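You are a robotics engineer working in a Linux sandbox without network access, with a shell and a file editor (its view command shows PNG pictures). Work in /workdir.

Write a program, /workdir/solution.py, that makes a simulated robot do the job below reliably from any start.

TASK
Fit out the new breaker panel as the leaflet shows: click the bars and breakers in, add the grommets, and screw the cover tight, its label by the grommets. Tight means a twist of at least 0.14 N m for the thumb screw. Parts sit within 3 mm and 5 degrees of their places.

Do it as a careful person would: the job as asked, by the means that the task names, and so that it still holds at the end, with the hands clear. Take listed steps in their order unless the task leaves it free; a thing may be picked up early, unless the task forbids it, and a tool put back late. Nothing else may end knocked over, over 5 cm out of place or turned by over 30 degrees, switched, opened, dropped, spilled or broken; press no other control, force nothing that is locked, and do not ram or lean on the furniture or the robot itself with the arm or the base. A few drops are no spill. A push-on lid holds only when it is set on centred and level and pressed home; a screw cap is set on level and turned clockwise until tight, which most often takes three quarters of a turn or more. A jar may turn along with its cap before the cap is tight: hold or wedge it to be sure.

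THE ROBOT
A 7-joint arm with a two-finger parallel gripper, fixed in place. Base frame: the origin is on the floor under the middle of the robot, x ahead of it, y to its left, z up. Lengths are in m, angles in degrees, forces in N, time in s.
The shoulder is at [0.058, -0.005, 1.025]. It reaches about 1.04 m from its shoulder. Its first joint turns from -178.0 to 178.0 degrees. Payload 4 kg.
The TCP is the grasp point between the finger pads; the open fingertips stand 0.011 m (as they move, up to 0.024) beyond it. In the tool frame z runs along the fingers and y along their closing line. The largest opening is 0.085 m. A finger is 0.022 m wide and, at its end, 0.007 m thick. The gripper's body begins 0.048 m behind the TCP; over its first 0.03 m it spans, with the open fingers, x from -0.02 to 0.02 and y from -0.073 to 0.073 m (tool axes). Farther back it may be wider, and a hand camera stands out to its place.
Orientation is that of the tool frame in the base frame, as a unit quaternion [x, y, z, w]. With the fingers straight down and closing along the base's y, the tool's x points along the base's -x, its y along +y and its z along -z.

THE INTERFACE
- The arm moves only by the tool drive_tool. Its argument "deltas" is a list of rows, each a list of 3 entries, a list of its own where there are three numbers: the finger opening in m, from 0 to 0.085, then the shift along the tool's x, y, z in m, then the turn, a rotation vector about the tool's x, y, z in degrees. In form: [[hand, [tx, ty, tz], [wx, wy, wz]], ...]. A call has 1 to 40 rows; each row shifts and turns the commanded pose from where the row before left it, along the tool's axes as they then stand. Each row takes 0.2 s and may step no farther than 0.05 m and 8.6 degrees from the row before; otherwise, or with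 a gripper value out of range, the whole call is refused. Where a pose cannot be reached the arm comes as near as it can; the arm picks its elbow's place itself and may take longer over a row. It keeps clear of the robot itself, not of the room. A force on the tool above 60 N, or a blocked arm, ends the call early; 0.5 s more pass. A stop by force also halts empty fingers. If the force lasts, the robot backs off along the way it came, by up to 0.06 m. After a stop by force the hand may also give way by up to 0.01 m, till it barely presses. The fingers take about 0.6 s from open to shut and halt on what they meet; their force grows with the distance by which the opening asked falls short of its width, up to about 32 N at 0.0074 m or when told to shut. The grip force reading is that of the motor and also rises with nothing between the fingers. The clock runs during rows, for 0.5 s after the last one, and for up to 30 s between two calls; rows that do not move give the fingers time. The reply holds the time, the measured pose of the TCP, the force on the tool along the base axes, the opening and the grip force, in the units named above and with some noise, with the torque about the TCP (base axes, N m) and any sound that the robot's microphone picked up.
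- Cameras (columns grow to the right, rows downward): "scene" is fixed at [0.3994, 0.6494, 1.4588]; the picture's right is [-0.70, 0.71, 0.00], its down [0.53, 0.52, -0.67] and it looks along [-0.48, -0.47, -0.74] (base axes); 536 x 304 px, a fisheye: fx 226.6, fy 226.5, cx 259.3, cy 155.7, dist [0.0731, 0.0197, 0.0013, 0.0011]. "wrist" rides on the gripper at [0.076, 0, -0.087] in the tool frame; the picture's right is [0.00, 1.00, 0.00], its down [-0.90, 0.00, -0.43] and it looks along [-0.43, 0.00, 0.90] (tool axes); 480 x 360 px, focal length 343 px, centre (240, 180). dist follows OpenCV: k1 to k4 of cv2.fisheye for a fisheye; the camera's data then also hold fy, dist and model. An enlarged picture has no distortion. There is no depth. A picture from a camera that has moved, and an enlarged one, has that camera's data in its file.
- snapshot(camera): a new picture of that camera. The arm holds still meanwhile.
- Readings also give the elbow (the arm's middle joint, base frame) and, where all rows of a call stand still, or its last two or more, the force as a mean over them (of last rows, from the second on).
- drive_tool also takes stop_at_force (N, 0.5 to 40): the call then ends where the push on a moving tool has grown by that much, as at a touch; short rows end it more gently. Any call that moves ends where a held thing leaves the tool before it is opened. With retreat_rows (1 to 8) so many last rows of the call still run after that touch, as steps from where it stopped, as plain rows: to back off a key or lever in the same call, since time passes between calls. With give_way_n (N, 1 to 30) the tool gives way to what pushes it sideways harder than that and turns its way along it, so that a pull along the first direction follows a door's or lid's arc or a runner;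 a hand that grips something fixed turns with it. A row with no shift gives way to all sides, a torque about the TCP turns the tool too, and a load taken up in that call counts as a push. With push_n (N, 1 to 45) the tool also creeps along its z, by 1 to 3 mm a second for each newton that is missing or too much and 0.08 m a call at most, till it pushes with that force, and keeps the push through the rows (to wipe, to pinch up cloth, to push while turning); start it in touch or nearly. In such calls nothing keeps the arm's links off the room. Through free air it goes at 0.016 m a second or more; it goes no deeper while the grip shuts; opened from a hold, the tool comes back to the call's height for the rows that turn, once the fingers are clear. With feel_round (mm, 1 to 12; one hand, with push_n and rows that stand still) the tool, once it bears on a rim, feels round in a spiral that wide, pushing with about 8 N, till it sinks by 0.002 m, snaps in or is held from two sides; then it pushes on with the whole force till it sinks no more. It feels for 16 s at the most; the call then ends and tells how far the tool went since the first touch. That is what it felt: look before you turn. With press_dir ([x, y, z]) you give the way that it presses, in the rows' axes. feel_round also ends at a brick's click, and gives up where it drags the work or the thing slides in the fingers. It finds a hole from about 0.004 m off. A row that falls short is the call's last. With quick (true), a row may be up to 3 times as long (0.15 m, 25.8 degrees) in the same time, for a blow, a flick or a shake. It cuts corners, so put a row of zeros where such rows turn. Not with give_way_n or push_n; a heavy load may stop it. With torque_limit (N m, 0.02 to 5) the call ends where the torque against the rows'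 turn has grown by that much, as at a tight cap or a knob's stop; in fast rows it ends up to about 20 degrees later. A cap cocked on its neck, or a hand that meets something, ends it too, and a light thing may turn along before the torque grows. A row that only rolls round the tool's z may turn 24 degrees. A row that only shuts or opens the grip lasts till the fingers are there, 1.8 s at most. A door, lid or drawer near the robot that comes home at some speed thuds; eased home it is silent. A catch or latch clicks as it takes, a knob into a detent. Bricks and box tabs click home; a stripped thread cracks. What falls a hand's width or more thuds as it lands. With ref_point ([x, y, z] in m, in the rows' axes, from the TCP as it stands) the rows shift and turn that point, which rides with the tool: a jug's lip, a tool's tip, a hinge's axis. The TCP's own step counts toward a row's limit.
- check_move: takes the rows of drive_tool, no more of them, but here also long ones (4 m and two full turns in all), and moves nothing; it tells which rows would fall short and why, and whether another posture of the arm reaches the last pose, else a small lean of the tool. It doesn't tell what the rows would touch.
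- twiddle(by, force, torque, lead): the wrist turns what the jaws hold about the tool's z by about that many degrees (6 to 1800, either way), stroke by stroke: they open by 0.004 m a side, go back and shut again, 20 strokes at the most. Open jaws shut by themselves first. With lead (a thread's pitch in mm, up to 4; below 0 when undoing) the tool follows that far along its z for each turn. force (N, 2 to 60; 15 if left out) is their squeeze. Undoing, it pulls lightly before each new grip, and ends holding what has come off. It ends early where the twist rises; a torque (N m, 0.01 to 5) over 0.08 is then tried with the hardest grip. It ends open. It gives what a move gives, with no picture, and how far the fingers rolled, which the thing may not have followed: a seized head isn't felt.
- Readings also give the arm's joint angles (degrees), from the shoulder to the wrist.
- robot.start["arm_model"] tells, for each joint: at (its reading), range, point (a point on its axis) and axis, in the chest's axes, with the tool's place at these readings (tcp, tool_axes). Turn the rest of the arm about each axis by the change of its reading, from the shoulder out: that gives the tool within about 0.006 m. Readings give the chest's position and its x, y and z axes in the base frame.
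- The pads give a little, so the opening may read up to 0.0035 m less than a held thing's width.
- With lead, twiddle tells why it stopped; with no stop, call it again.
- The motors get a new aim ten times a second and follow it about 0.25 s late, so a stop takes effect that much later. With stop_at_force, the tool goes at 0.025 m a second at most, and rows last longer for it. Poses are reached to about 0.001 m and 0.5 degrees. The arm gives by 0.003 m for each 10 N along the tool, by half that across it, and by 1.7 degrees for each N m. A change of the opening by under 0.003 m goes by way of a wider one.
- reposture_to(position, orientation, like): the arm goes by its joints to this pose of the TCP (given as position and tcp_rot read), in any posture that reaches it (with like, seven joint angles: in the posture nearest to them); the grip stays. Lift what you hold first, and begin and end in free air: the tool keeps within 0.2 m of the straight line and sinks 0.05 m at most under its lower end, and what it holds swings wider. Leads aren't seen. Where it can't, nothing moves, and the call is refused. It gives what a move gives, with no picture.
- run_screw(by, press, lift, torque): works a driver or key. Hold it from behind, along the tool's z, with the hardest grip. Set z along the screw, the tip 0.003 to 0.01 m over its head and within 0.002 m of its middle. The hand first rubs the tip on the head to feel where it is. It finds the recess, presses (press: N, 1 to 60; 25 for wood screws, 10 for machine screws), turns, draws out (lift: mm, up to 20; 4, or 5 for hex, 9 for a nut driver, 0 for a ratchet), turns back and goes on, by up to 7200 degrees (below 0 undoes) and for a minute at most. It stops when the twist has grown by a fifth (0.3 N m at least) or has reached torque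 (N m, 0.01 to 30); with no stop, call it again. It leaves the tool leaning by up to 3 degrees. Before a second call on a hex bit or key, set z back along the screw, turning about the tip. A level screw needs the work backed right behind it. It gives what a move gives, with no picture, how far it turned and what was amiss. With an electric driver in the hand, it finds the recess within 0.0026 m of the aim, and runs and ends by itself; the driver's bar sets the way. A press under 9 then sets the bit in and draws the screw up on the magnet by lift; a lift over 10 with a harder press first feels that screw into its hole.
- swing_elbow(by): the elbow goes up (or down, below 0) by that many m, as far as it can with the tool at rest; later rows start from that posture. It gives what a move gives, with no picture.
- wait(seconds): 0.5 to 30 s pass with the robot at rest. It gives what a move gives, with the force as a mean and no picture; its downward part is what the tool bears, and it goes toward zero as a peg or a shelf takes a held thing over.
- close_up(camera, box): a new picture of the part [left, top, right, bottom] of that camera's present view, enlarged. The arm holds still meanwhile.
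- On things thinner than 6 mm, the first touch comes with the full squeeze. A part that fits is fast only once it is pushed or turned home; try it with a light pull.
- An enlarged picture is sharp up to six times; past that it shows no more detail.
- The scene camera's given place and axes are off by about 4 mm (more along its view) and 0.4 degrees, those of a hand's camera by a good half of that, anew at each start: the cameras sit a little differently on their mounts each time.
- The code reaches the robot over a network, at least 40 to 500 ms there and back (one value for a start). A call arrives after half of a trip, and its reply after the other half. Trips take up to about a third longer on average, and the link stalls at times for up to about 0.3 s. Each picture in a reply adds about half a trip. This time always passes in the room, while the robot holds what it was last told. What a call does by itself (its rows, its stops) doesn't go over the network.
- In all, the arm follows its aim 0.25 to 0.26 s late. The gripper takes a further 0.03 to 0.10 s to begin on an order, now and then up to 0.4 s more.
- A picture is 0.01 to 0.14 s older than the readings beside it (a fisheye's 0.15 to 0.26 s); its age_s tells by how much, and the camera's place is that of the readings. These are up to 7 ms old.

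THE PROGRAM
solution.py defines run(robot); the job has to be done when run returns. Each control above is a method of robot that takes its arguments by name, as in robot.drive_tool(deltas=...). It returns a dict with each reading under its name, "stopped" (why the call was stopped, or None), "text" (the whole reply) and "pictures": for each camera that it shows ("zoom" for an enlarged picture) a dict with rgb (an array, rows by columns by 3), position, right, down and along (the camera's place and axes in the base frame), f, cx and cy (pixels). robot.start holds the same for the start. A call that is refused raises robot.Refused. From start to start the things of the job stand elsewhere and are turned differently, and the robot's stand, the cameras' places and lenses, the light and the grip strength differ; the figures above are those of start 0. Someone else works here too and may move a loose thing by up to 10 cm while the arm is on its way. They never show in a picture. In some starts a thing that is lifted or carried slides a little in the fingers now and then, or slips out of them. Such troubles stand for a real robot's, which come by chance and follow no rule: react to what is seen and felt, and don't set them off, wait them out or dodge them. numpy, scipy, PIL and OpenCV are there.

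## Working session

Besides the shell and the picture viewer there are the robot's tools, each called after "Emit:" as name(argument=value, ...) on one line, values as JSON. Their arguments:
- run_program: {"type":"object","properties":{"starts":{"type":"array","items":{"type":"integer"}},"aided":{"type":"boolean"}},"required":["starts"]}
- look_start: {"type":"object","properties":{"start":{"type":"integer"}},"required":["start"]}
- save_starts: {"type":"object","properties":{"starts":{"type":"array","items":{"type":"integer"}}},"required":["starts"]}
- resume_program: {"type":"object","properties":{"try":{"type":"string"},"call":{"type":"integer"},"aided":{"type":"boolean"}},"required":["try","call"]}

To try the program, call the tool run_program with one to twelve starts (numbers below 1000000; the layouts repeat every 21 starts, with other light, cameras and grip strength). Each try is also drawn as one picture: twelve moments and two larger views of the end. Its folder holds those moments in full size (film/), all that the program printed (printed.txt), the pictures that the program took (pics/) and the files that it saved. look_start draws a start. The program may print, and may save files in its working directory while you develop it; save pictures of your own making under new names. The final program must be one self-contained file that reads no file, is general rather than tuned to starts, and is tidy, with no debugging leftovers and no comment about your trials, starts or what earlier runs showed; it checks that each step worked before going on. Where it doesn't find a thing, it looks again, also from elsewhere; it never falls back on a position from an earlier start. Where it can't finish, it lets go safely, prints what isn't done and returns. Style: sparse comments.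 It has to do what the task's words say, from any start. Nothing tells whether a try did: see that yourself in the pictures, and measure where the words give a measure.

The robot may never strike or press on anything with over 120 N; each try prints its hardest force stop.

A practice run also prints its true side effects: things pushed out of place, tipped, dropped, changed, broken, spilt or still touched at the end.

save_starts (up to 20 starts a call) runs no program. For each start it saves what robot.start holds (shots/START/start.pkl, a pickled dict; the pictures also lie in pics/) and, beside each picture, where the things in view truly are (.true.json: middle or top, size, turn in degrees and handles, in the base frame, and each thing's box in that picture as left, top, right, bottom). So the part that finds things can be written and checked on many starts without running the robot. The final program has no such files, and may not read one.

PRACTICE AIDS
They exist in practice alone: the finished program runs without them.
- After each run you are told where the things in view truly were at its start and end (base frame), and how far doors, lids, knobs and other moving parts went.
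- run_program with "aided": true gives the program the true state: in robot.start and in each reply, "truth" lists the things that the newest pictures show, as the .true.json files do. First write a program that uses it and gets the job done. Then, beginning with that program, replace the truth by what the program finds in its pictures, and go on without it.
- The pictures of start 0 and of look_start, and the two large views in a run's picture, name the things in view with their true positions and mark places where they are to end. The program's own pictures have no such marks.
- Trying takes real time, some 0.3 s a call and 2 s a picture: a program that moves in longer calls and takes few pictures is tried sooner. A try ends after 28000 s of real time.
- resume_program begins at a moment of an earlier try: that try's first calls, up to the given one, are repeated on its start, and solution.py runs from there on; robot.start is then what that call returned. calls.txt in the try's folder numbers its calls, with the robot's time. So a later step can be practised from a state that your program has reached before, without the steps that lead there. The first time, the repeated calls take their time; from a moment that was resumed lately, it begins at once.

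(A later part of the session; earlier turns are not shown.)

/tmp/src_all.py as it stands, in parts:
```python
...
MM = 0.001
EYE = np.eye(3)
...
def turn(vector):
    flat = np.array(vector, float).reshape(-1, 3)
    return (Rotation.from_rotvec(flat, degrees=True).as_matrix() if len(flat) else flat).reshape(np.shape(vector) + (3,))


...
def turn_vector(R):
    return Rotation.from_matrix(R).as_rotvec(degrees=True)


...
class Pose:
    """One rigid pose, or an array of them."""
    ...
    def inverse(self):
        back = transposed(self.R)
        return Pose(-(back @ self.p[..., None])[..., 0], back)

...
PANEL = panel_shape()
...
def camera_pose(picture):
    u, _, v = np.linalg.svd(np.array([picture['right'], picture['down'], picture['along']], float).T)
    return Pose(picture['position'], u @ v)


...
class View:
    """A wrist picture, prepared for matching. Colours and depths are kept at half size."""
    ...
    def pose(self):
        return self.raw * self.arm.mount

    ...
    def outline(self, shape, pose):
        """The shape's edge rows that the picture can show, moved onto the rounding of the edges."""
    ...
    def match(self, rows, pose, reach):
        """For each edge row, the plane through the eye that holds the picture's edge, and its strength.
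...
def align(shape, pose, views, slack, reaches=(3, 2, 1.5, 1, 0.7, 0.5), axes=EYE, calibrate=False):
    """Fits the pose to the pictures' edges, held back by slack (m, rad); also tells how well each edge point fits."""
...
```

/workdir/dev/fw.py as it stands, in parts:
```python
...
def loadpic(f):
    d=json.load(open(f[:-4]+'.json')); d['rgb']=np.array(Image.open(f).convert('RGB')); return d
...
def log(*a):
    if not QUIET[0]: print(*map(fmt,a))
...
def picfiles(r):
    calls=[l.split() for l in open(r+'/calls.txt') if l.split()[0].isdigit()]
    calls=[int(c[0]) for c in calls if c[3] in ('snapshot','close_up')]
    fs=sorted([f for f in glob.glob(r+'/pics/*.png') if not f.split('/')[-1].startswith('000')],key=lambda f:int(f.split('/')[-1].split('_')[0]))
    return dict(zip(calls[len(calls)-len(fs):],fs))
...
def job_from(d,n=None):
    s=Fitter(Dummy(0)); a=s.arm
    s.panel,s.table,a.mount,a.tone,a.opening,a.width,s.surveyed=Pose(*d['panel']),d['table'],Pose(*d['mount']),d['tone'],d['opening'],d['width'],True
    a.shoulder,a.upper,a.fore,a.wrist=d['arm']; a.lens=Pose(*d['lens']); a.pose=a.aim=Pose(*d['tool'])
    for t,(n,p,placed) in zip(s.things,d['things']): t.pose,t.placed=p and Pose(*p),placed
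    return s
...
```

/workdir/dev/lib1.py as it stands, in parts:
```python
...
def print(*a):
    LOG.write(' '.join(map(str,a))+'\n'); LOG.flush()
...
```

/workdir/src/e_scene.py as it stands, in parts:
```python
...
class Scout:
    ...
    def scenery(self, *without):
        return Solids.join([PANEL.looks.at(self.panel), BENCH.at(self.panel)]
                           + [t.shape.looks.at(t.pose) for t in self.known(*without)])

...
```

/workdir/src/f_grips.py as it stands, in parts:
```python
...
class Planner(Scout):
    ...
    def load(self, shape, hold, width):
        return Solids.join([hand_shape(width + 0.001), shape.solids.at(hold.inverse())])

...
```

Emit:
run_program(starts=[44,0,1,26])

```text
start 44: the program ran to its end; ended at 817 s after 369 calls; force stops 0; side effects: none; picture: runs/014_start44/film.png
truly, at the start (base frame, m): cable grommet middle [0.393, -0.396, 0.752], turned 22.0 degrees; cable grommet middle [0.412, -0.477, 0.752], turned -86.0 degrees; cable grommet middle [0.52, -0.553, 0.752], turned -23.0 degrees; panel cover middle [0.469, -0.753, 0.762], turned 96.0 degrees; neutral bar middle [0.31, -0.25, 0.748], turned -86.0 degrees; ground bar middle [0.391, -0.261, 0.748], turned 112.0 degrees; main breaker middle [0.366, -0.102, 0.775], turned -112.0 degrees; double breaker middle [0.372, -0.015, 0.775], turned 124.0 degrees; breaker middle [0.701, -0.105, 0.775], turned -65.0 degrees; breaker middle [0.485, -0.107, 0.775], turned -96.0 degrees; breaker middle [0.431, 0.098, 0.775], turned 44.0 degrees; breaker middle [0.477, -0.013, 0.775], turned -88.0 degrees; breaker middle [0.614, -0.02, 0.775], turned -92.0 degrees; breaker middle [0.706, -0.006, 0.775], turned -18.0 degrees; breaker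 middle [0.589, -0.128, 0.775], turned 43.0 degrees; breaker middle [0.481, -0.054, 0.775], turned -89.0 degrees
truly, at the end (base frame, m): cable grommet middle [0.446, -0.27, 0.794], turned 90.0 degrees; cable grommet middle [0.446, -0.35, 0.794], turned -90.0 degrees; cable grommet middle [0.52, -0.553, 0.752], turned -23.0 degrees; panel cover middle [0.469, -0.753, 0.762], turned 96.0 degrees; neutral bar middle [0.605, -0.35, 0.78], turned -90.0 degrees; ground bar middle [0.475, -0.35, 0.781], turned 90.0 degrees; main breaker middle [0.54, -0.255, 0.789], turned -90.0 degrees; double breaker middle [0.54, -0.293, 0.789], turned -90.0 degrees; breaker middle [0.54, -0.322, 0.789], turned -90.0 degrees; breaker middle [0.54, -0.341, 0.789], turned -90.0 degrees; breaker middle [0.54, -0.436, 0.789], turned -90.0 degrees; breaker middle [0.54, -0.398, 0.789], turned -91.0 degrees; breaker middle [0.54, -0.379, 0.789], turned -90.0 degrees; breaker middle [0.54, -0.455, 0.789], turned -90.0 degrees; breaker middle [0.54, -0.36, 0.789], turned -90.0 degrees; breaker middle [0.54, -0.417, 0.789], turned -90.0 degrees
failed there is no grip for the grommet

start 0: the program ran to its end; ended at 598 s after 323 calls; force stops 0; side effects: none; picture: runs/014_start0/film.png
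truly, at the start (base frame, m): cable grommet middle [0.657, -0.045, 0.752], turned 147.0 degrees; cable grommet middle [0.73, -0.139, 0.752], turned 180.0 degrees; cable grommet middle [0.806, -0.178, 0.752], turned -140.0 degrees; panel cover middle [0.982, -0.23, 0.77], turned -118.0 degrees; neutral bar middle [0.528, -0.009, 0.748], turned 95.0 degrees; ground bar middle [0.563, 0.06, 0.748], turned -45.0 degrees; main breaker middle [0.421, 0.118, 0.775], turned -71.0 degrees; double breaker middle [0.326, 0.278, 0.775], turned -108.0 degrees; breaker middle [0.628, 0.377, 0.775], turned -51.0 degrees; breaker middle [0.549, 0.161, 0.775], turned 39.0 degrees; breaker middle [0.448, 0.326, 0.775], turned -156.0 degrees; breaker middle [0.414, 0.228, 0.775], turned 152.0 degrees; breaker middle [0.574, 0.485, 0.775], turned -97.0 degrees; breaker middle [0.593, 0.405, 0.775], turned 134.0 degrees; breaker middle [0.693, 0.263, 0.775], turned -173.0 degrees; breaker middle [0.566, 0.253, 0.775], turned 17.0 degrees
truly, at the end (base frame, m): cable grommet middle [0.657, -0.045, 0.752], turned 147.0 degrees; cable grommet middle [0.73, -0.139, 0.752], turned 180.0 degrees; cable grommet middle [0.806, -0.178, 0.752], turned -140.0 degrees; panel cover middle [0.982, -0.23, 0.77], turned -118.0 degrees; neutral bar middle [0.817, 0.11, 0.78], turned 135.0 degrees; ground bar middle [0.725, 0.018, 0.78], turned -45.0 degrees; main breaker middle [0.704, 0.131, 0.789], turned -45.0 degrees; double breaker middle [0.73, 0.104, 0.789], turned -45.0 degrees; breaker middle [0.751, 0.084, 0.789], turned -45.0 degrees; breaker middle [0.764, 0.071, 0.789], turned -45.0 degrees; breaker middle [0.777, 0.057, 0.789], turned -45.0 degrees; breaker middle [0.791, 0.044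, 0.789], turned -45.0 degrees; breaker middle [0.804, 0.03, 0.789], turned -45.0 degrees; breaker middle [0.818, 0.017, 0.789], turned -46.0 degrees; breaker middle [0.597, 0.255, 0.749], turned 16.0 degrees; breaker middle [0.453, 0.452, 0.749], turned -32.0 degrees
failed the yellow breaker could not be fitted

start 1: the program ran to its end; ended at 904 s after 465 calls; force stops 0; side effects: none; picture: runs/014_start1/film.png
truly, at the start (base frame, m): cable grommet middle [0.404, -0.424, 0.752], turned 68.0 degrees; cable grommet middle [0.429, -0.525, 0.752], turned -112.0 degrees; cable grommet middle [0.424, -0.575, 0.752], turned -76.0 degrees; panel cover middle [0.508, -0.831, 0.764], turned -123.0 degrees; neutral bar middle [0.329, -0.377, 0.748], turned -87.0 degrees; ground bar middle [0.389, -0.299, 0.748], turned -102.0 degrees; main breaker middle [0.353, -0.183, 0.775], turned -92.0 degrees; double breaker middle [0.338, -0.006, 0.775], turned 171.0 degrees; breaker middle [0.71, -0.24, 0.775], turned 119.0 degrees; breaker middle [0.475, -0.225, 0.775], turned -88.0 degrees; breaker middle [0.521, 0.044, 0.775], turned -164.0 degrees; breaker middle [0.529, -0.053, 0.775], turned -129.0 degrees; breaker middle [0.703, -0.104, 0.775], turned -45.0 degrees; breaker middle [0.555, -0.12, 0.775], turned -99.0 degrees; breaker middle [0.603, -0.179, 0.775], turned -73.0 degrees; breaker middle [0.473, -0.179, 0.775], turned -83.0 degrees
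truly, at the end (base frame, m): cable grommet middle [0.448, -0.37, 0.794], turned -90.0 degrees; cable grommet middle [0.448, -0.45, 0.794], turned -90.0 degrees; cable grommet middle [0.448, -0.53, 0.794], turned -90.0 degrees; panel cover middle [0.508, -0.831, 0.764], turned -123.0 degrees; neutral bar middle [0.605, -0.45, 0.78], turned -90.0 degrees; ground bar middle [0.475, -0.45, 0.78], turned -90.0 degrees; main breaker middle [0.54, -0.355, 0.789], turned -90.0 degrees; double breaker middle [0.54, -0.393, 0.789], turned -90.0 degrees; breaker middle [0.54, -0.421, 0.789], turned -90.0 degrees; breaker middle [0.54, -0.44, 0.789], turned -90.0 degrees; breaker middle [0.54, -0.536, 0.789], turned -90.0 degrees; breaker middle [0.54, -0.498, 0.789], turned -90.0 degrees; breaker middle [0.54, -0.478, 0.789], turned -90.0 degrees; breaker middle [0.54, -0.555, 0.789], turned -90.0 degrees; breaker middle [0.54, -0.459, 0.789], turned -90.0 degrees; breaker middle [0.54, -0.516, 0.789], turned -89.0 degrees
done

start 26: the program ran to its end; ended at 124 s after 53 calls; force stops 0; side effects: none; picture: runs/014_start26/film.png
truly, at the start (base frame, m): cable grommet middle [0.542, 0.046, 0.752], turned -30.0 degrees; panel cover middle [0.845, -0.095, 0.77], turned 45.0 degrees; neutral bar middle [0.412, 0.146, 0.748], turned -43.0 degrees; ground bar middle [0.479, 0.143, 0.748], turned 132.0 degrees; main breaker middle [0.354, 0.276, 0.775], turned -131.0 degrees; double breaker middle [0.217, 0.353, 0.775], turned -40.0 degrees; breaker middle [0.541, 0.486, 0.775], turned -121.0 degrees; breaker middle [0.472, 0.284, 0.775], turned -18.0 degrees; breaker middle [0.385, 0.549, 0.775], turned 79.0 degrees; breaker middle [0.311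, 0.344, 0.775], turned -32.0 degrees; breaker middle [0.507, 0.414, 0.775], turned 107.0 degrees; breaker middle [0.413, 0.464, 0.775], turned -28.0 degrees; breaker middle [0.63, 0.375, 0.775], turned -126.0 degrees; breaker middle [0.399, 0.356, 0.775], turned -35.0 degrees; thumb screw middle [0.445, 0.053, 0.754], turned -44.0 degrees
truly, at the end (base frame, m): cable grommet middle [0.542, 0.046, 0.752], turned -30.0 degrees; cable grommet middle [0.71, -0.04, 0.752], turned -55.0 degrees; panel cover middle [0.845, -0.095, 0.77], turned 45.0 degrees; neutral bar middle [0.412, 0.146, 0.748], turned -43.0 degrees; ground bar middle [0.479, 0.143, 0.748], turned 132.0 degrees; main breaker middle [0.354, 0.276, 0.775], turned -131.0 degrees; double breaker middle [0.217, 0.353, 0.775], turned -40.0 degrees; breaker middle [0.541, 0.486, 0.775], turned -121.0 degrees; breaker middle [0.472, 0.284, 0.775], turned -18.0 degrees; breaker middle [0.385, 0.549, 0.775], turned 79.0 degrees; breaker middle [0.311, 0.344, 0.775], turned -32.0 degrees; breaker middle [0.507, 0.414, 0.775], turned 107.0 degrees; breaker middle [0.413, 0.464, 0.775], turned -28.0 degrees; breaker middle [0.63, 0.375, 0.775], turned -126.0 degrees; breaker middle [0.399, 0.356, 0.775], turned -35.0 degrees; leaflet middle [0.848, 0.386, 0.873], turned -46.0 degrees
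failed there is no grip for the neutral bar
```

```bash
cd /workdir; grep -h calibrated runs/014*/log.txt; grep -v " stock\|CHECKP\| carry True" runs/014_start44/log.txt | cut -c1-150 | sed 's/stopped in row.*//; s/ cost / c/; s/0.000115/0/g' | awk 'NR>2' | head -100
```

```text
15 32/4 calibrated 0.856 [0.770 0.064 0.741] -45 [-0.202 -0.785 0.906] [0.131 -0.146 -0.066]
16 42/4 calibrated 0.877 [0.541 -0.451 0.740] -89.8 [-0.6 0.3 2.0] [-0.151 0.126 -0.002]
14 34/3 calibrated 0.867 [0.665 0.170 0.741] -45.1 [0.0 1.0 1.2] [0.055 0.010 0.246]
14 39/3 calibrated 0.882 [0.538 -0.350 0.740] -90.3 [-0.0 1.7 -3.5] [0.148 -0.207 -0.035]
29 99/37 move neutral bar final c0.913 w 0.012 hold [0.0 0.0 29.8] [0.000 0.000 -1.000] lean 0 0
31 104/38  inspect neutral bar 0.823 0.662 0.547 [1.2 -1.1 0.0] [-0.000 -0.000 -0.430]
36 114/38  grip True 11.8 [0.454 0.512 0.031] [0.150 -0.330 0.180]
39 121/38  in hand neutral bar [0.911 0.749 0.696 0.717] [-0.117 -0.001 -0.371] [-0.000 -0.049 -0.001]
44 130/38  lower [0.7 1.7 -0.1] [-0.400 -0.300 0.000] snap 
48 136/38  verify 0.874 0.169 0.598 [0.0 0.7 1.6] [0.008 -0.347 -0.336]
49 138/40 move ground bar final c2.77 w 0.012 hold [-20.0 0.0 31.8] [0.000 0.000 -1.000] lean 0 0
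51 145/40  inspect ground bar 0.803 0.676 0.57 [0.115 0.504 0.000] [-0.000 -0.000 -0.123]
55 153/40  grip True 12.1 [0.148 0.120 -0.570] [-0.530 -0.080 0.880]
58 159/41  in hand ground bar [0.819 0.771 0.708 0.713] [0.301 -0.002 -0.531] [-0.000 -0.189 -0.003]
60 164/41  lower [0.9 1.3 1.4] [0.800 0.900 -0.600]  
61 166/41  lower [0.3 1.4 0.9] [0.3 2.9 -2.1]  
66 174/41  lower [1.5 1.2 0.2] [-0.7 1.0 1.1]  
67 176/41  lower [-0.1 1.3 -0.9] [0.4 2.0 -1.8]  
71 181/41  verify 0.916 0.809 0.648 [-0.367 0.125 0.468] [0.060 0.479 -0.206]
72 184/43 move main breaker final c0.638 w 0.044 hold [0.0 0.0 73.4] [0.000 0.000 -1.000] lean 0 0
74 191/43  inspect main breaker 0.836 0.963 0.588 [0.178 -0.380 -0.000] [-0.000 0.000 -0.365]
78 199/43  grip True 43.7 [0.167 -0.221 0.931] [0.490 -0.580 -0.420]
81 206/44  in hand main breaker [0.804 0.765 0.586 0.625] [-0.164 -0.002 -0.003] [-0.001 -0.324 -0.001]
88 219/44  lower [0.485 0.926 -0.301] [-1.9 1.9 10.9] snap 
92 225/44  verify 0.829 -0.303 0.479 [0.485 0.066 -0.973] [0.050 0.285 -0.059]
93 227/47 move double breaker final c1.18 w 0.044 hold [-5.1 0.0 73.7] [0.259 0.000 -0.966] lean 15 15
95 235/48  inspect double breaker 0.863 0.776 0.599 [0.630 -0.068 -0.000] [0.000 -0.000 -0.711]
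99 243/48  grip True 44 [-0.592 -0.035 -0.462] [0.080 -0.160 0.150]
102 253/49  in hand double breaker [0.867 0.771 0.485 0.518] [-0.147 -0.005 0.098] [0.001 0.186 -0.003]
109 265/49  lower [0.8 1.3 -0.4] [-1.7 -2.8 11.4] snap 
113 272/49  verify 0.911 0.498 0.63 [0.100 0.431 -0.508] [-0.668 0.190 -0.366]
114 274/52 move red breaker final c0.403 w 0.044 hold [6.0 0.0 71.4] [0.000 0.000 -1.000] lean 0 0
116 282/53  inspect red breaker 0.866 0.718 0.55 [0.4 1.1 -0.0] [0.0 0.0 -2.1]
121 291/53  grip True 43.9 [0.398 -0.340 0.931] [-0.500 -0.240 0.420]
124 300/54  in hand red breaker [0.677 0.656 0.372 0.379] [0.020 0.000 0.226] [0.001 -0.346 -0.000]
127 307/54  lower [0.7 1.5 5.4] [1.9 0.1 -0.3]  
135 319/54  lower [1.8 0.2 4.0] [0.400 0.100 -0.900]  
140 327/54  lower [-1.1 2.1 -2.3] [1.9 0.0 6.7] snap 
144 334/54  verify 0.896 -0.11 0.592 [-0.535 0.251 -0.643] [-0.415 0.206 0.338]
145 336/57 move blue breaker final c0.497 w 0.044 hold [6.0 0.0 71.4] [0.000 0.000 -1.000] lean 0 0
147 344/57  inspect blue breaker 0.841 0.847 0.582 [-0.042 -0.067 -0.000] [-0.000 0.000 0.517]
151 352/57  grip True 43.9 [-0.551 0.455 -0.069] [-0.310 -0.240 0.240]
154 360/58  in hand blue breaker [0.807 0.772 0.456 0.496] [0.042 -0.003 -0.193] [-0.000 -0.326 0.002]
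161 373/58  lower [0.6 1.5 -0.4] [-1.4 2.4 11.9] snap 
165 379/58  verify 0.898 0.265 0.654 [-0.057 0.521 -0.369] [-0.501 0.244 -0.325]
166 382/60 move yellow breaker final c0.908 w 0.044 hold [6.0 0.0 71.4] [0.000 0.000 -1.000] lean 0 0
168 387/60  inspect yellow breaker 0.832 0.808 0.616 [-0.012 0.454 -0.000] [-0.000 0.000 -0.625]
173 396/60  grip True 43.8 [-0.290 0.113 -0.269] [-0.130 -0.060 0.110]
176 405/61  in hand yellow breaker [0.798 0.767 0.478 0.495] [-0.185 0.003 -0.038] [0.001 -0.955 -0.000]
183 418/61  lower [-0.6 1.6 -0.2] [-0.9 3.2 10.9] snap 
187 423/62  verify 0.906 -0.1 0.617 [-0.427 0.347 -0.501] [-0.414 0.012 0.144]
188 426/63 move red breaker final c0.676 w 0.044 hold [6.0 0.0 71.4] [0.000 0.000 -1.000] lean 0 0
190 432/63  inspect red breaker 0.848 0.76 0.594 [0.742 -0.099 -0.000] [-0.000 0.000 -0.429]
194 441/63  grip True 43.9 [-0.5 1.1 0.0] [-0.720 0.030 0.980]
197 451/65  in hand red breaker [0.793 0.732 0.451 0.488] [-0.033 -0.002 -0.251] [-0.001 0.032 0.002]
204 464/65  lower [0.2 1.7 -0.3] [-0.6 2.2 10.6] snap 
208 469/65  verify 0.906 0.432 0.553 [0.156 0.767 -0.407] [-0.497 0.381 -0.356]
209 472/66 move red breaker final c0.688 w 0.044 hold [6.0 0.0 71.4] [0.000 0.000 -1.000] lean 0 0
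211 476/66  inspect red breaker 0.844 0.809 0.591 [1.3 -0.6 -0.0] [-0.000 -0.000 -0.008]
215 484/67  grip True 44 [0.101 0.463 0.931] [-0.180 -0.140 0.830]
218 495/68  in hand red breaker [0.834 0.816 0.409 0.485] [0.673 -0.004 -0.428] [-0.000 0.605 0.003]
223 504/68  lower [0.4 1.9 -0.4] [1.3 1.6 9.4] snap 
227 511/68  verify 0.887 0.314 0.577 [-0.021 0.992 -0.320] [-0.364 0.271 -0.533]
228 513/70 move blue breaker final c0.654 w 0.044 hold [6.0 0.0 71.4] [0.000 0.000 -1.000] lean 0 0
230 517/70  inspect blue breaker 0.863 0.8 0.587 [1.5 -0.5 -0.0] [-0.000 0.000 0.141]
236 528/70  grip True 44.2 [0.556 -0.479 0.131] [-0.330 0.200 -0.120]
239 538/71  in hand blue breaker [0.777 0.784 0.463 0.52] [-0.8 -0.0 2.0] [0.0 1.2 -0.0]
243 546/71  lower [0.7 2.0 -2.7] [3.3 -1.2 5.9] snap 
247 552/71  verify 0.93 0.167 0.61 [0.1 1.2 -0.5] [-0.525 0.254 -0.337]
248 554/73 move yellow breaker final c1.04 w 0.044 hold [6.0 0.0 71.4] [0.000 0.000 -1.000] lean 0 0
250 560/73  inspect yellow breaker 0.846 0.787 0.587 [0.382 -0.835 -0.000] [-0.000 0.000 0.310]
255 569/73  grip True 43.8 [-0.080 0.561 0.231] [-0.240 0.890 0.890]
259 581/74  in hand yellow breaker [0.817 0.785 0.654 0.456] [-0.130 0.002 0.164] [-0.001 -0.822 0.001]
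264 591/74  lower [0.4 1.3 4.9] [0.300 0.100 0.500]  
267 596/74  lower [2.1 0.6 5.5] [-0.600 0.000 0.700]  
271 603/74  lower [-0.2 1.2 4.6] [-0.200 0.000 0.900]  
278 614/74  lower [0.2 1.3 4.3] [-0.100 0.200 0.300]  
281 619/74  lower [1.4 -1.0 6.0] [0.700 0.100 -0.400]  
285 626/74  lower [-0.3 2.6 -1.5] [-1.6 5.0 7.5] snap 
289 632/74  verify 0.887 -0.0589 0.625 [-0.717 0.798 -0.810] [-0.148 0.161 0.269]
290 634/76 move blue breaker final c0.739 w 0.044 hold [6.0 0.0 71.4] [0.000 0.000 -1.000] lean 0 0
292 640/76  inspect blue breaker 0.85 0.842 0.596 [-0.420 0.582 -0.000] [-0.000 0.000 0.513]
296 648/76  grip True 43.9 [0.857 0.098 0.431] [0.350 0.270 0.030]
299 658/77  in hand blue breaker [0.822 0.807 0.522 0.568] [0.224 0.001 0.014] [-0.001 -0.479 0.001]
306 670/77  lower [-1.3 2.1 -0.5] [1.9 2.6 8.9] snap 
310 677/77  verify 0.891 0.00903 0.578 [-0.692 0.803 -0.734] [0.170 0.259 0.091]
311 679/78 move grommet final c0.408 w 0.013 hold [0.0 0.0 33.3] [0.000 0.000 -1.000] lean 0 0
313 684/78  inspect grommet 0.907 0.84 0.477 [1.0 -0.4 -0.0] [-0.000 0.000 0.189]
319 695/78  grip True 13.3 [0.170 0.293 0.031] [-0.180 0.050 -0.040]
322 701/79  in hand grommet [0.754 0.621 0.621 0.573] [-1.003 0.002 -0.652] [0.000 0.093 0.001]
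327 711/79  lower [0.875 0.506 -0.598] [0.4 -1.3 1.0]  
331 716/79  verify 0.938 0.513 0.599 [-0.521 -0.544 -0.001] [0.090 0.017 0.010]
332 719/81 move grommet [-275.0 25.0 -0.4] c4.09 w 0.03 hold [0.0 0.0 32.6] [0.000 0.000 -1.000] lean 0 0
334 725/81  inspect grommet 0.918 0.846 0.352 [1.2 0.4 -0.0] [0.000 -0.000 -0.185]
338 732/81  grip True 30 [-0.266 -0.059 0.531] [-0.120 -0.020 0.000]
341 742/82  in hand grommet [0.743 0.512 0.448 0.423] [-0.962 0.001 -0.470] [-0.000 -0.238 0.000]
344 748/82  lower [-1.003 -0.026 0.201] [-0.100 0.000 0.600]  
347 754/86   no way 5.84 0.03 [0.0 0.0 28.6] [-50.4 75.9 -0.0 23.6 -0.0 80.5 -62.6] [-9.5 56.1 -0.0 66.9 -0.0 57.0 -50.5] 0.694 0
347 754/88   no way 5.84 0.03 [0.0 0.0 28.6] [-50.4 75.9 -0.0 23.6 -0.0 80.5 117.4] [-9.5 56.1 -0.0 66.9 -0.0 57.0 129.5] 0.694 0
347 754/91   no way 5.87 0.03 [0.0 0.0 28.6] [-50.4 75.9 -0.0 23.6 -0.0 80.5 -62.6] [-9.5 56.1 -0.0 66.9 -0.0 57.0 -80.5] 0.694 0
347 754/93   no way 5.87 0.03 [0.0 0.0 28.6] [-50.4 75.9 -0.0 23.6 -0.0 80.5 117.4] [-9.5 56.1 -0.0 66.9 -0.0 57.0 99.5] 0.694 0
347 754/95   no way 5.89 0.03 [0.0 0.0 28.6] [-50.4 75.9 -0.0 23.6 -0.0 80.5 117.4] [2.7 47.2 0.0 87.8 -0.0 44.9 117.3] 0.694 0
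347 754/98   no way 5.89 0.03 [0.0 0.0 28.6] [-50.4 75.9 -0.0 23.6 -0.0 80.5 -62.6] [2.7 47.2 0.0 87.8 -0.0 44.9 -62.7] 0.694 0
347 754/101   no way 5.99 0.03 [0.0 0.0 28.6] [-50.4 75.9 -0.0 23.6 -0.0 80.5 -62.6] [-9.5 56.1 -0.0 66.9 -0.0 57.0 -20.5] 0.694 0
```

```bash
cd /workdir/dev; export OMP_NUM_THREADS=1; cat > t14.py <<'E'
from fw import *
def calviews(r):
    d=pickle.load(open(r+'/state_survey.pkl','rb')); s=job_from(d); s.arm.width=0.085; vs=[]
    for f in sorted(picfiles(r).items())[:14]:
        pic=loadpic(f[1]); s.arm.pose=camera_pose(pic)*s.arm.lens.inverse(); v=View(pic,s.arm); v.age=pic['age_s']; vs.append(v)
    return s,vs
if __name__=='__main__':
  for r,T in (('014_start44',(0.54,-0.35,-90)),('014_start1',(0.54,-0.45,-90))):
    s,vs=calviews('/workdir/runs/'+r); print(r,s.panel.p*1000,s.panel.yaw)
    for v in vs[:11]:
        p,fits=align(PANEL,s.panel,[v],(0.01,0.01,0.003,1e-5,1e-5,0.1),(2,1.5,1,.7,.5,.5))
        if len(fits)>200: log(len(fits),fits.mean(),(p.p-s.panel.p)*1000,p.yaw-s.panel.yaw,'eye',v.pose.p-s.panel.p,'right',v.pose.R[:,0],v.age)
E
python3 t14.py; python3 -c "
import pickle
for n in (2,1): d=pickle.load(open(f'/workdir/shots/{n}/start.pkl','rb')); print(d['chest position'],d.get('chest axes'))
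for n in (44,1,0): d=pickle.load(open(f'/workdir/runs/014_start{n}/start.pkl','rb')); print(d['chest position'],d.get('chest axes'),{k:v for k,v in d['pictures']['wrist'].items() if k!='rgb'})"
```

```text
014_start44 [ 538.39 -350.02  740.27] -90.29331612928675
851 0.887 [-0.085 0.026 -0.130] 0.0427 eye [-0.090 0.035 0.511] right [-0.569 -0.822 -0.001] 0.035
811 0.869 [0.167 0.152 0.154] 0.0415 eye [0.095 0.162 0.285] right [0.864 -0.503 -0.007] 0.029
885 0.894 [0.367 0.085 -0.350] -0.024 eye [-0.168 -0.098 0.282] right [0.501 -0.865 -0.000] 0.028
907 0.891 [0.176 0.085 0.447] -0.0212 eye [0.130 -0.002 0.322] right [-0.001 -1.000 -0.005] 0.019
799 0.87 [0.263 0.094 -0.402] 0.0404 eye [-0.097 -0.168 0.285] right [-0.864 0.504 0.001] 0.043
809 0.883 [-0.048 -0.142 -0.034] -0.0139 eye [0.000 0.189 0.284] right [0.709 0.554 -0.437] 0.026
402 0.85 [-0.5 -1.3 -0.4] -0.0346 eye [-0.079 0.254 0.315] right [0.917 0.172 -0.359] 0.024
254 0.887 [0.7 -1.4 -1.1] 0.0657 eye [-0.080 0.007 0.315] right [0.917 0.172 -0.359] 0.038
014_start1 [ 540.77 -450.84  740.27] -89.81012616690866
897 0.867 [0.148 0.038 0.090] 0.00217 eye [-0.088 0.132 0.505] right [-0.571 -0.821 0.004] 0.052
805 0.906 [0.101 0.193 -0.216] 0.0512 eye [-0.161 -0.097 0.283] right [-0.836 0.333 -0.436] 0.023
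811 0.846 [0.193 -0.004 -0.017] -0.106 eye [0.096 0.163 0.285] right [0.867 -0.498 0.003] 0.026
744 0.894 [-0.138 -0.126 -0.195] -0.00153 eye [0.048 -0.027 0.346] right [0.251 -0.961 -0.117] 0.03
882 0.907 [-0.017 0.309 -0.057] 0.0112 eye [-0.162 -0.096 0.286] right [0.502 -0.865 0.003] 0.054
815 0.873 [-0.020 0.167 0.508] 0.0373 eye [0.001 0.190 0.285] right [0.709 0.559 -0.431] 0.035
389 0.849 [0.416 0.478 0.015] -0.0166 eye [-0.082 0.256 0.310] right [0.920 0.180 -0.348] 0.037
221 0.903 [-0.347 0.286 -0.557] 0.0532 eye [-0.078 0.005 0.310] right [0.867 -0.499 0.006] 0.047
[-0.0, -0.0, 1.0249] [[1.0, -0.0002, 0.0], [0.0002, 1.0, 0.0], [0.0, 0.0, 1.0]]
[-0.0, -0.0, 1.0247] [[1.0, 0.0, 0.0], [0.0, 1.0, 0.0], [0.0, 0.0, 1.0]]
[-0.0, -0.0, 1.025] [[1.0, -0.0002, 0.0], [0.0002, 1.0, 0.0], [0.0, 0.0, 1.0]] {'position': array([ 0.3728, -0.0981,  1.1715]), 'right': array([1.5e-03, 1.0e+00, 3.0e-04]), 'down': array([ 0.9038, -0.0015,  0.428 ]), 'along': array([ 4.280e-01, -4.000e-04, -9.038e-01]), 'f': 343.1, 'cx': 240.0, 'cy': 180.0, 'age_s': 0.014}
[-0.0, -0.0, 1.0247] [[1.0, 0.0, 0.0], [0.0, 1.0, 0.0], [0.0, 0.0, 1.0]] {'position': array([ 0.3845, -0.0122,  1.1038]), 'right': array([-3.e-04,  1.e+00, -9.e-04]), 'down': array([9.015e-01, 7.000e-04, 4.327e-01]), 'along': array([ 4.327e-01, -6.000e-04, -9.015e-01]), 'f': 343.1, 'cx': 240.0, 'cy': 180.0, 'age_s': 0.032}
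[-0.0, -0.0001, 1.0248] [[1.0, 0.0004, 0.0], [-0.0004, 1.0, 0.0], [0.0, 0.0, 1.0]] {'position': array([ 0.3815, -0.2925,  1.1104]), 'right': array([-0.0018,  1.    , -0.0019]), 'down': array([0.9029, 0.0024, 0.4298]), 'along': array([ 4.298e-01, -9.000e-04, -9.029e-01]), 'f': 343.1, 'cx': 240.0, 'cy': 180.0, 'age_s': 0.022}
```

```bash
cd /workdir/dev; export OMP_NUM_THREADS=1; cat > t15.py <<'E'
from t14 import *
def fit(s,vs,mode,n=10,T=None):
    a=s.arm; B=EYE; pose=s.panel; raws=[v.raw for v in vs]; mount=a.mount
    outl=[v.outline(PANEL,pose) for v in vs]
    pr=np.r_[0.01,0.01,0.01,1e-6,1e-6,0.1,(0.004,)*3,(0.006,)*3,(0.006 if mode else 1e-7,)*3]**-2.; tot=np.zeros(15); tot[6:12]=np.r_[mount.p,np.radians(turn_vector(mount.R))]
    for reach in (2,2,1.5,1.5,1,1,.7,.7,.5,.5,.5,.5):
        reach*=MM; H=np.diag(pr); g=pr*tot; F=[]; M=[]
        for v,raw,rows in zip(vs,raws,outl):
            if len(rows)<50: continue
            piv=v.tool.p if mode!='cam' else raw.p
            v.raw=Pose(piv+B@(raw.p-piv),B@raw.R)
            P,N,st,gr=v.match(rows,pose,reach); eye=v.pose; miss=np.sum(N*(P-eye.p),1)
            J=np.c_[N,np.cross(P-pose.p,N),-N@eye.R,-np.cross(P-eye.p,N)@eye.R,-np.cross(P-piv,N)]
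            w=st**2/(1+(miss/np.maximum(.7*reach,.6*gr))**2)**2/(gr+.0005)**2
            H=H+J.T*w@J; g=g+J.T@(w*miss); F.append(np.minimum(2.2*st,1)*np.exp(-.5*(miss/(.7*gr+.0004))**2)); M.append((w@miss**2,w.sum()))
        d=-np.linalg.solve(H,g); tot+=d
        pose=Pose(pose.p+d[:3],turn(np.degrees(d[3:6]))@pose.R); a.mount=a.mount*Pose(d[6:9],turn(np.degrees(d[9:12]))); B=turn(np.degrees(d[12:]))@B
    sd=np.sqrt(np.diag(np.linalg.inv(H))); M=np.sum(M,0)
    print(mode,'%.4f rms %.3f'%(np.concatenate(F).mean(),1000*np.sqrt(M[0]/M[1])),(pose.p*1000).round(2),'%.2f'%pose.yaw,a.mount.p*1000,turn_vector(a.mount.R),'B',turn_vector(B),'sd',sd[:2]*1000,np.degrees(sd[12:]))
    a.mount=mount
    for v,raw in zip(vs,raws): v.raw=raw
if __name__=='__main__':
  for r in ('014_start44','014_start1','014_start0','014_start26'):
    s,vs=calviews('/workdir/runs/'+r); print(r); W=s.scenery()
    for v in vs: v.world=W
    for use in (vs[:6],vs[:13]):
      for mode in (None,'tcp','cam'): fit(s,use,mode)
E
python3 t15.py
```

```text
014_start44
None 0.8786 rms 0.236 [ 538.42 -350.03  740.3 ] -90.30 [-0.09  1.87 -3.55] [ 0.16 -0.2  -0.02] B [-0. -0.  0.] sd [0.06 0.08] [0. 0. 0.]
tcp 0.8877 rms 0.208 [ 539.22 -350.11  740.3 ] -90.06 [-0.42  1.08 -3.42] [ 0.02 -0.14 -0.21] B [-0.04 -0.22  0.05] sd [0.18 0.17] [0.03 0.05 0.04]
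cam 0.8871 rms 0.210 [ 539.32 -350.14  740.35] -90.08 [-0.47  1.29 -3.53] [ 0.05 -0.14 -0.2 ] B [-0.03 -0.17  0.04] sd [0.21 0.19] [0.03 0.04 0.03]
None 0.8732 rms 0.244 [ 538.4  -350.07  740.22] -90.00 [-0.26  1.82 -3.58] [ 0.16 -0.16 -0.33] B [-0. -0.  0.] sd [0.05 0.07] [0. 0. 0.]
tcp 0.8860 rms 0.213 [ 539.23 -350.15  740.3 ] -90.01 [-0.43  1.1  -3.42] [ 0.03 -0.13 -0.26] B [-0.04 -0.22  0.05] sd [0.16 0.16] [0.03 0.04 0.03]
cam 0.8848 rms 0.215 [ 539.35 -350.17  740.35] -90.01 [-0.53  1.3  -3.5 ] [ 0.06 -0.12 -0.27] B [-0.03 -0.17  0.04] sd [0.19 0.18] [0.03 0.04 0.02]
014_start1
None 0.8783 rms 0.223 [ 540.81 -450.76  740.2 ] -89.88 [-0.56  0.23  2.01] [-0.15  0.11  0.07] B [ 0.  0. -0.] sd [0.08 0.1 ] [0. 0. 0.]
tcp 0.8836 rms 0.211 [ 540.62 -450.74  740.34] -90.02 [-0.14  1.01  1.82] [-0.04  0.04  0.08] B [ 0.04  0.03 -0.12] sd [0.21 0.21] [0.04 0.05 0.05]
cam 0.8833 rms 0.211 [ 540.62 -450.74  740.34] -90.00 [-0.07  0.99  1.82] [-0.05  0.04  0.1 ] B [ 0.03  0.02 -0.09] sd [0.24 0.25] [0.04 0.04 0.03]
None 0.8755 rms 0.225 [ 540.8  -450.82  740.26] -89.99 [-0.44  0.6   2.06] [-0.09  0.09  0.18] B [ 0.  0. -0.] sd [0.06 0.07] [0. 0. 0.]
tcp 0.8797 rms 0.211 [ 540.63 -450.68  740.37] -90.02 [-0.25  1.05  1.87] [-0.04  0.06  0.07] B [ 0.06  0.02 -0.12] sd [0.17 0.16] [0.03 0.04 0.04]
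cam 0.8790 rms 0.211 [ 540.58 -450.65  740.36] -90.02 [-0.14  1.09  1.85] [-0.03  0.06  0.11] B [ 0.05  0.03 -0.09] sd [0.19 0.19] [0.03 0.04 0.02]
014_start0
None 0.8436 rms 0.235 [769.89  63.86 740.56] -44.93 [-0.19 -0.81  0.74] [ 0.12 -0.15 -0.08] B [ 0. -0.  0.] sd [0.09 0.08] [0. 0. 0.]
tcp 0.8454 rms 0.224 [770.16  64.19 740.6 ] -44.97 [-0.52 -0.87  0.84] [ 0.1  -0.11  0.05] B [ 0.06 -0.07  0.08] sd [0.25 0.22] [0.05 0.06 0.05]
cam 0.8451 rms 0.224 [770.19  64.21 740.57] -44.96 [-0.58 -0.92  0.89] [ 0.1  -0.11  0.02] B [ 0.04 -0.06  0.06] sd [0.29 0.24] [0.04 0.05 0.04]
None 0.8582 rms 0.222 [769.94  63.87 740.48] -45.01 [-0.11 -0.63  0.92] [ 0.16 -0.17 -0.01] B [ 0. -0.  0.] sd [0.07 0.06] [0. 0. 0.]
tcp 0.8589 rms 0.215 [770.18  64.15 740.49] -45.00 [-0.39 -0.97  1.07] [ 0.1  -0.12  0.04] B [ 0.06 -0.07  0.05] sd [0.18 0.18] [0.04 0.05 0.04]
cam 0.8592 rms 0.214 [770.28  64.21 740.52] -45.00 [-0.42 -0.95  1.06] [ 0.1  -0.12  0.03] B [ 0.05 -0.07  0.04] sd [0.22 0.21] [0.03 0.04 0.03]
014_start26
None 0.8660 rms 0.229 [664.95 169.63 740.61] -45.07 [0.01 1.   1.12] [0.05 0.02 0.22] B [-0. -0.  0.] sd [0.08 0.07] [0. 0. 0.]
tcp 0.8674 rms 0.219 [665.27 169.4  740.53] -44.92 [-0.13  0.77  1.29] [0.01 0.03 0.19] B [-0.06 -0.07  0.09] sd [0.2  0.19] [0.04 0.05 0.04]
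cam 0.8668 rms 0.220 [665.26 169.4  740.52] -44.93 [-0.22  0.81  1.3 ] [0.02 0.04 0.16] B [-0.05 -0.05  0.06] sd [0.24 0.22] [0.03 0.04 0.03]
None 0.8658 rms 0.233 [665.07 169.65 740.52] -45.05 [-0.12  1.23  1.37] [0.09 0.03 0.2 ] B [-0. -0.  0.] sd [0.06 0.06] [0. 0. 0.]
tcp 0.8679 rms 0.221 [665.38 169.49 740.48] -45.00 [-0.17  0.91  1.47] [0.04 0.03 0.26] B [-0.05 -0.09  0.08] sd [0.18 0.17] [0.04 0.05 0.03]
cam 0.8683 rms 0.222 [665.4  169.48 740.47] -45.00 [-0.25  0.94  1.48] [0.04 0.04 0.23] B [-0.04 -0.06  0.06] sd [0.23 0.2 ] [0.03 0.04 0.02]
```

```bash
cd /workdir; cat > dev/lg.sh <<'E'
#!/bin/bash
grep -v " stock\|CHECKP\| carry True\|panel fit\|File \|\^\^\|~~" /workdir/runs/$1/log.txt | sed 's/stopped in row [0-9]*: //; s/; the comm.*//; s/the force on the tool.*/F/; s/ cost / c/; s/0.000115/0/g; s/ breaker//; s/-0\.000/0/g; s/0\.000/0/g; s/\(\.[0-9]\)00/\1/g' | cut -c1-170
E
chmod +x dev/lg.sh; dev/lg.sh 014_start0 | grep -v "inspect.* 0\.[789].*\|grip True\|verify 0.[89]\|in hand.*\[0\.[789]" | head -70; echo; dev/lg.sh 014_start26 | head -20
```

```text
15 32/4 calibrated 0.856 [0.770 0.064 0.741] -45 [-0.202 -0.785 0.906] [0.131 -0.146 -0.066]
30 79/35 move neutral bar final c3.13 w 0.012 hold [6.7 0.0 31.9] [-0.259 0 -0.966] lean 15 15
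43 103/36  lower [2.0 0.8 -0.6] [3.3 -1.2 6.6] snap 
48 108/38 move ground bar final c1.58 w 0.012 hold [0.0 0.0 27.8] [0 0 -1.0] lean 0 0
63 134/39  lower [-0.578 0.734 -0.398] [0 0.6 -0.2] snap F
68 140/42 move main final c0.472 w 0.044 hold [0.0 0.0 71.4] [0 0 -1.0] lean 0 0
76 157/44  carry False [0.112 0.22 0.145 0.105] the held thing left the tool
76 157/44  DROP main [-243.8 -169.6 124.8] 0.0327
77 159/44 MISHAP the main slipped out of the fingers
82 165/46  hunt main [-263.5 -233.8 34.6] [0 0 1.0] 0.826 0.711 0.635 7.72e+03
82 165/46  hunt main [-263.5 -233.8 34.6] [0 0 1.0] 0.826 0.71 0.635 7.72e+03
82 165/46  hunt main [-257.8 -233.1 37.6] [0 1.0 0] 0.493 0.362 0.231 7.59e+03
82 165/46  hunt main [-263.5 -233.8 34.6] [0 0 1.0] 0.826 0.711 0.635 7.72e+03
82 165/46  hunt main [-263.5 -233.8 34.6] [0 0 1.0] 0.825 0.711 0.635 7.72e+03
82 165/46  hunt main [-263.5 -233.8 34.6] [0 0 1.0] 0.825 0.711 0.635 7.72e+03
82 165/46  hunt main [-255.9 -242.0 26.1] [0.949 0.054 -0.310] 0.405 0.362 0.227 9.57e+03
86 172/48  hunt main [-263.2 -233.8 34.6] [0 0 1.0] 0.831 0.766 0.551 6.79e+03
86 172/48  hunt main [-263.2 -233.8 34.6] [0 0 1.0] 0.831 0.766 0.551 6.79e+03
86 172/48  hunt main [-263.1 -233.6 34.6] [0 0 1.0] 0.809 0.767 0.554 6.79e+03
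86 172/48  hunt main [-263.2 -233.8 34.6] [0 0 1.0] 0.829 0.766 0.551 6.79e+03
86 172/48  hunt main [-263.2 -233.8 34.6] [0 0 1.0] 0.831 0.767 0.551 6.79e+03
86 172/48  hunt main [-256.3 -240.6 23.6] [0.982 0.063 -0.176] 0.395 0.384 0.234 8.78e+03
86 172/48  hunt main [-258.0 -239.4 25.8] [-0.939 -0.009 -0.343] 0.445 0.445 0.205 8.99e+03
86 172/50 move main final c0.519 w 0.044 hold [0.0 0.0 73.4] [0 0 -1.0] lean 0 0
97 195/51  in hand main [0.689 0.708 0.602 0.59] [-1.1 0.0 2.2] [0 0.356 0]
102 202/51  lower [-0.5 0.6 -2.2] [0.0 0.7 6.2] snap 
107 207/54 move double final c1.02 w 0.044 hold [0.0 0.0 71.4] [0 0 -1.0] lean 0 0
123 239/56  lower [0.410 0.876 -0.299] [1.1 -1.1 7.3] snap 
128 244/59 move red final c1.15 w 0.044 hold [1.2 0.0 73.6] [0.259 0 -0.966] lean 15 15
141 272/61  lower [-0.7 0.8 -2.9] [-4.2 1.5 6.0] snap 
146 278/64 move blue final c1.48 w 0.044 hold [1.2 0.0 73.6] [0.259 0 -0.966] lean 15 15
163 306/65  lower [0.054 0.843 -0.305] [-1.8 0.7 8.1] snap 
168 312/69 move yellow [-250.0 -125.0 -0.4] c4.31 w 0.018 hold [0.0 0.0 62.8] [0 0 -1.0] lean 0 0
181 335/70  lower [-0.7 1.3 0.1] [0.1 -0.4 -0.2]  F
184 339/72 move yellow final c1.64 w 0.044 hold [1.2 0.0 73.6] [0.259 0 -0.966] lean 15 15
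192 355/73  carry False [0.177 0.177 0.107] the held thing left the tool
192 355/73  DROP yellow [-99.4 -49.1 136.8] 0.0327
193 356/73 MISHAP the yellow slipped out of the fingers
198 362/75  hunt yellow [-261.6 1.8 8.6] [-1.0 0 0] 0.663 0.741 0.462 5.69e+03
198 362/75  hunt yellow [-261.7 1.7 8.6] [-1.0 0 0] 0.671 0.742 0.461 5.69e+03
198 362/75  hunt yellow [-261.7 1.8 8.6] [-1.0 0 0] 0.66 0.741 0.435 5.68e+03
198 362/75  hunt yellow [-246.8 -0.5 52.6] [0.684 -0.391 -0.616] 0.42 0.234 0.145 8.7e+03
198 362/75  hunt yellow [-244.2 8.5 78.6] [-0.716 -0.659 -0.230] 0.446 0.284 0.226 4.18e+03
198 362/75  hunt yellow [-249.1 -8.5 54.9] [0.952 -0.156 -0.265] 0.351 0.211 0.118 8.24e+03
198 362/75  hunt yellow [-247.2 2.1 58.5] [-0.691 0.579 -0.432] 0.394 0.147 0.132 8.75e+03
202 368/77  hunt yellow [-260.7 1.6 8.6] [-1.0 0 0] 0.744 0.931 0.542 4.79e+03
202 368/77  hunt yellow [-260.6 1.6 8.6] [-1.0 0 0] 0.742 0.931 0.538 4.79e+03
202 368/77  hunt yellow [-270.7 8.6 37.6] [0 -1.0 0] 0.44 0.225 0.307 3.59e+03
202 368/77  hunt yellow [-255.8 6.2 35.0] [0.006 -0.634 -0.773] 0.394 0.394 0.249 2.87e+03
202 368/77  hunt yellow [-258.7 -1.0 64.4] [-0.570 0.625 -0.533] 0.366 -0.131 0.126 6e+03
202 368/77  hunt yellow [-249.6 -7.6 74.1] [0.562 -0.827 0.021] 0.32 -0.208 0.125 4.44e+03
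202 368/77  hunt yellow [-249.3 -4.8 69.0] [-0.672 0.741 -0.010] 0.384 0.13 0.119 4.68e+03
202 368/81   no way 10.8 0.044 [-17.9 0.0 62.8] [24.8 56.8 0.0 68.2 -0.0 55.0 -11.9] [15.6 42.4 0.0 99.9 0.0 37.7 -75.6] 0 0
202 368/83   no way 10.8 0.044 [-17.9 0.0 62.8] [24.8 56.8 0.0 68.2 -0.0 55.0 -11.9] [49.7 53.9 0.0 72.4 0.0 53.7 -49.7] 0 0
202 368/85   no way 10.8 0.044 [-17.9 0.0 62.8] [24.8 56.8 0.0 68.2 -0.0 55.0 -11.9] [53.5 54.4 0.0 71.2 -0.0 54.4 36.5] 0 0
202 368/87   no way 10.9 0.044 [-17.9 0.0 62.8] [24.8 56.8 0.0 68.2 -0.0 55.0 -11.9] [22.0 42.7 0.0 99.2 -0.0 38.1 68.0] 0 0
202 368/89   no way 10.9 0.044 [-17.9 0.0 62.8] [24.8 56.8 0.0 68.2 -0.0 55.0 -11.9] [15.6 41.2 0.0 102.9 0.0 35.9 -105.6] 0 0
202 368/92   no way 11 0.044 [-17.9 0.0 62.8] [24.8 56.8 0.0 68.2 -0.0 55.0 -11.9] [54.3 53.1 0.0 74.2 -0.0 52.6 65.7] 0 0
202 368/94   no way 11 0.044 [-17.9 0.0 62.8] [24.8 56.8 0.0 68.2 -0.0 55.0 -11.9] [49.1 52.4 0.0 75.8 0.0 51.7 -79.1] 0 0
202 368/96   no way 11.1 0.044 [-17.9 0.0 62.8] [24.8 56.8 0.0 68.2 -0.0 55.0 -11.9] [54.6 51.6 0.0 77.9 -0.0 50.5 95.4] 0 0
202 368/98 move yellow final c1.76 w 0.044 hold [1.2 0.0 73.6] [0.259 0 -0.966] lean 15 15
218 417/100  lower [0.6 1.0 -0.4] [1.0 -1.7 8.4] snap 
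223 424/102 move red final c2 w 0.044 hold [1.2 0.0 73.6] [0.259 0 -0.966] lean 15 15
235 451/104  lower [1.1 1.0 -0.6] [-2.7 -0.6 8.7] snap 
240 457/108 move red [-475.0 0.0 -0.4] c4.71 w 0.044 hold [5.0 0.0 73.3] [-0.259 0 -0.966] lean 15 15
253 478/108  lower [0.659 0.243 0.396] [-0.2 -0.4 -0.8]  F
256 482/110 move red final c2.22 w 0.044 hold [1.2 0.0 73.6] [0.259 0 -0.966] lean 15 15
270 508/112  lower [-0.110 0.855 -0.304] [-6.2 0.3 10.5] snap 
275 514/115   no way 3.24 0.044 [-0.9 0.0 73.6] [28.3 40.8 0.0 96.9 6.6 27.7 -17.4] [5.1 71.6 0.0 21.0 11.7 77.9 -51.5] 0.0147 0.799
275 514/119   no way 3.24 0.044 [-0.9 0.0 73.6] [28.3 40.8 0.0 96.9 6.6 27.7 -17.4] [5.1 71.6 0.0 21.0 11.7 77.9 -51.5] 0.0147 0.799

14 34/3 calibrated 0.867 [0.665 0.170 0.741] -45.1 [0.0 1.0 1.2] [0.055 0.010 0.246]
15 38/3 travel stopped fell short
18 42/3 travel stopped fell short
31 90/34 travel stopped fell short
34 94/34 travel stopped fell short
43 109/38 travel stopped fell short
50 119/40 travel stopped fell short
53 124/43 Traceback (most recent call last):
    s.install(seat); checkpoint(s,str(k))
    raise Failure(f'there is no grip for the {seat.shape.name}')
<run_path>.Failure: there is no grip for the neutral bar
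```

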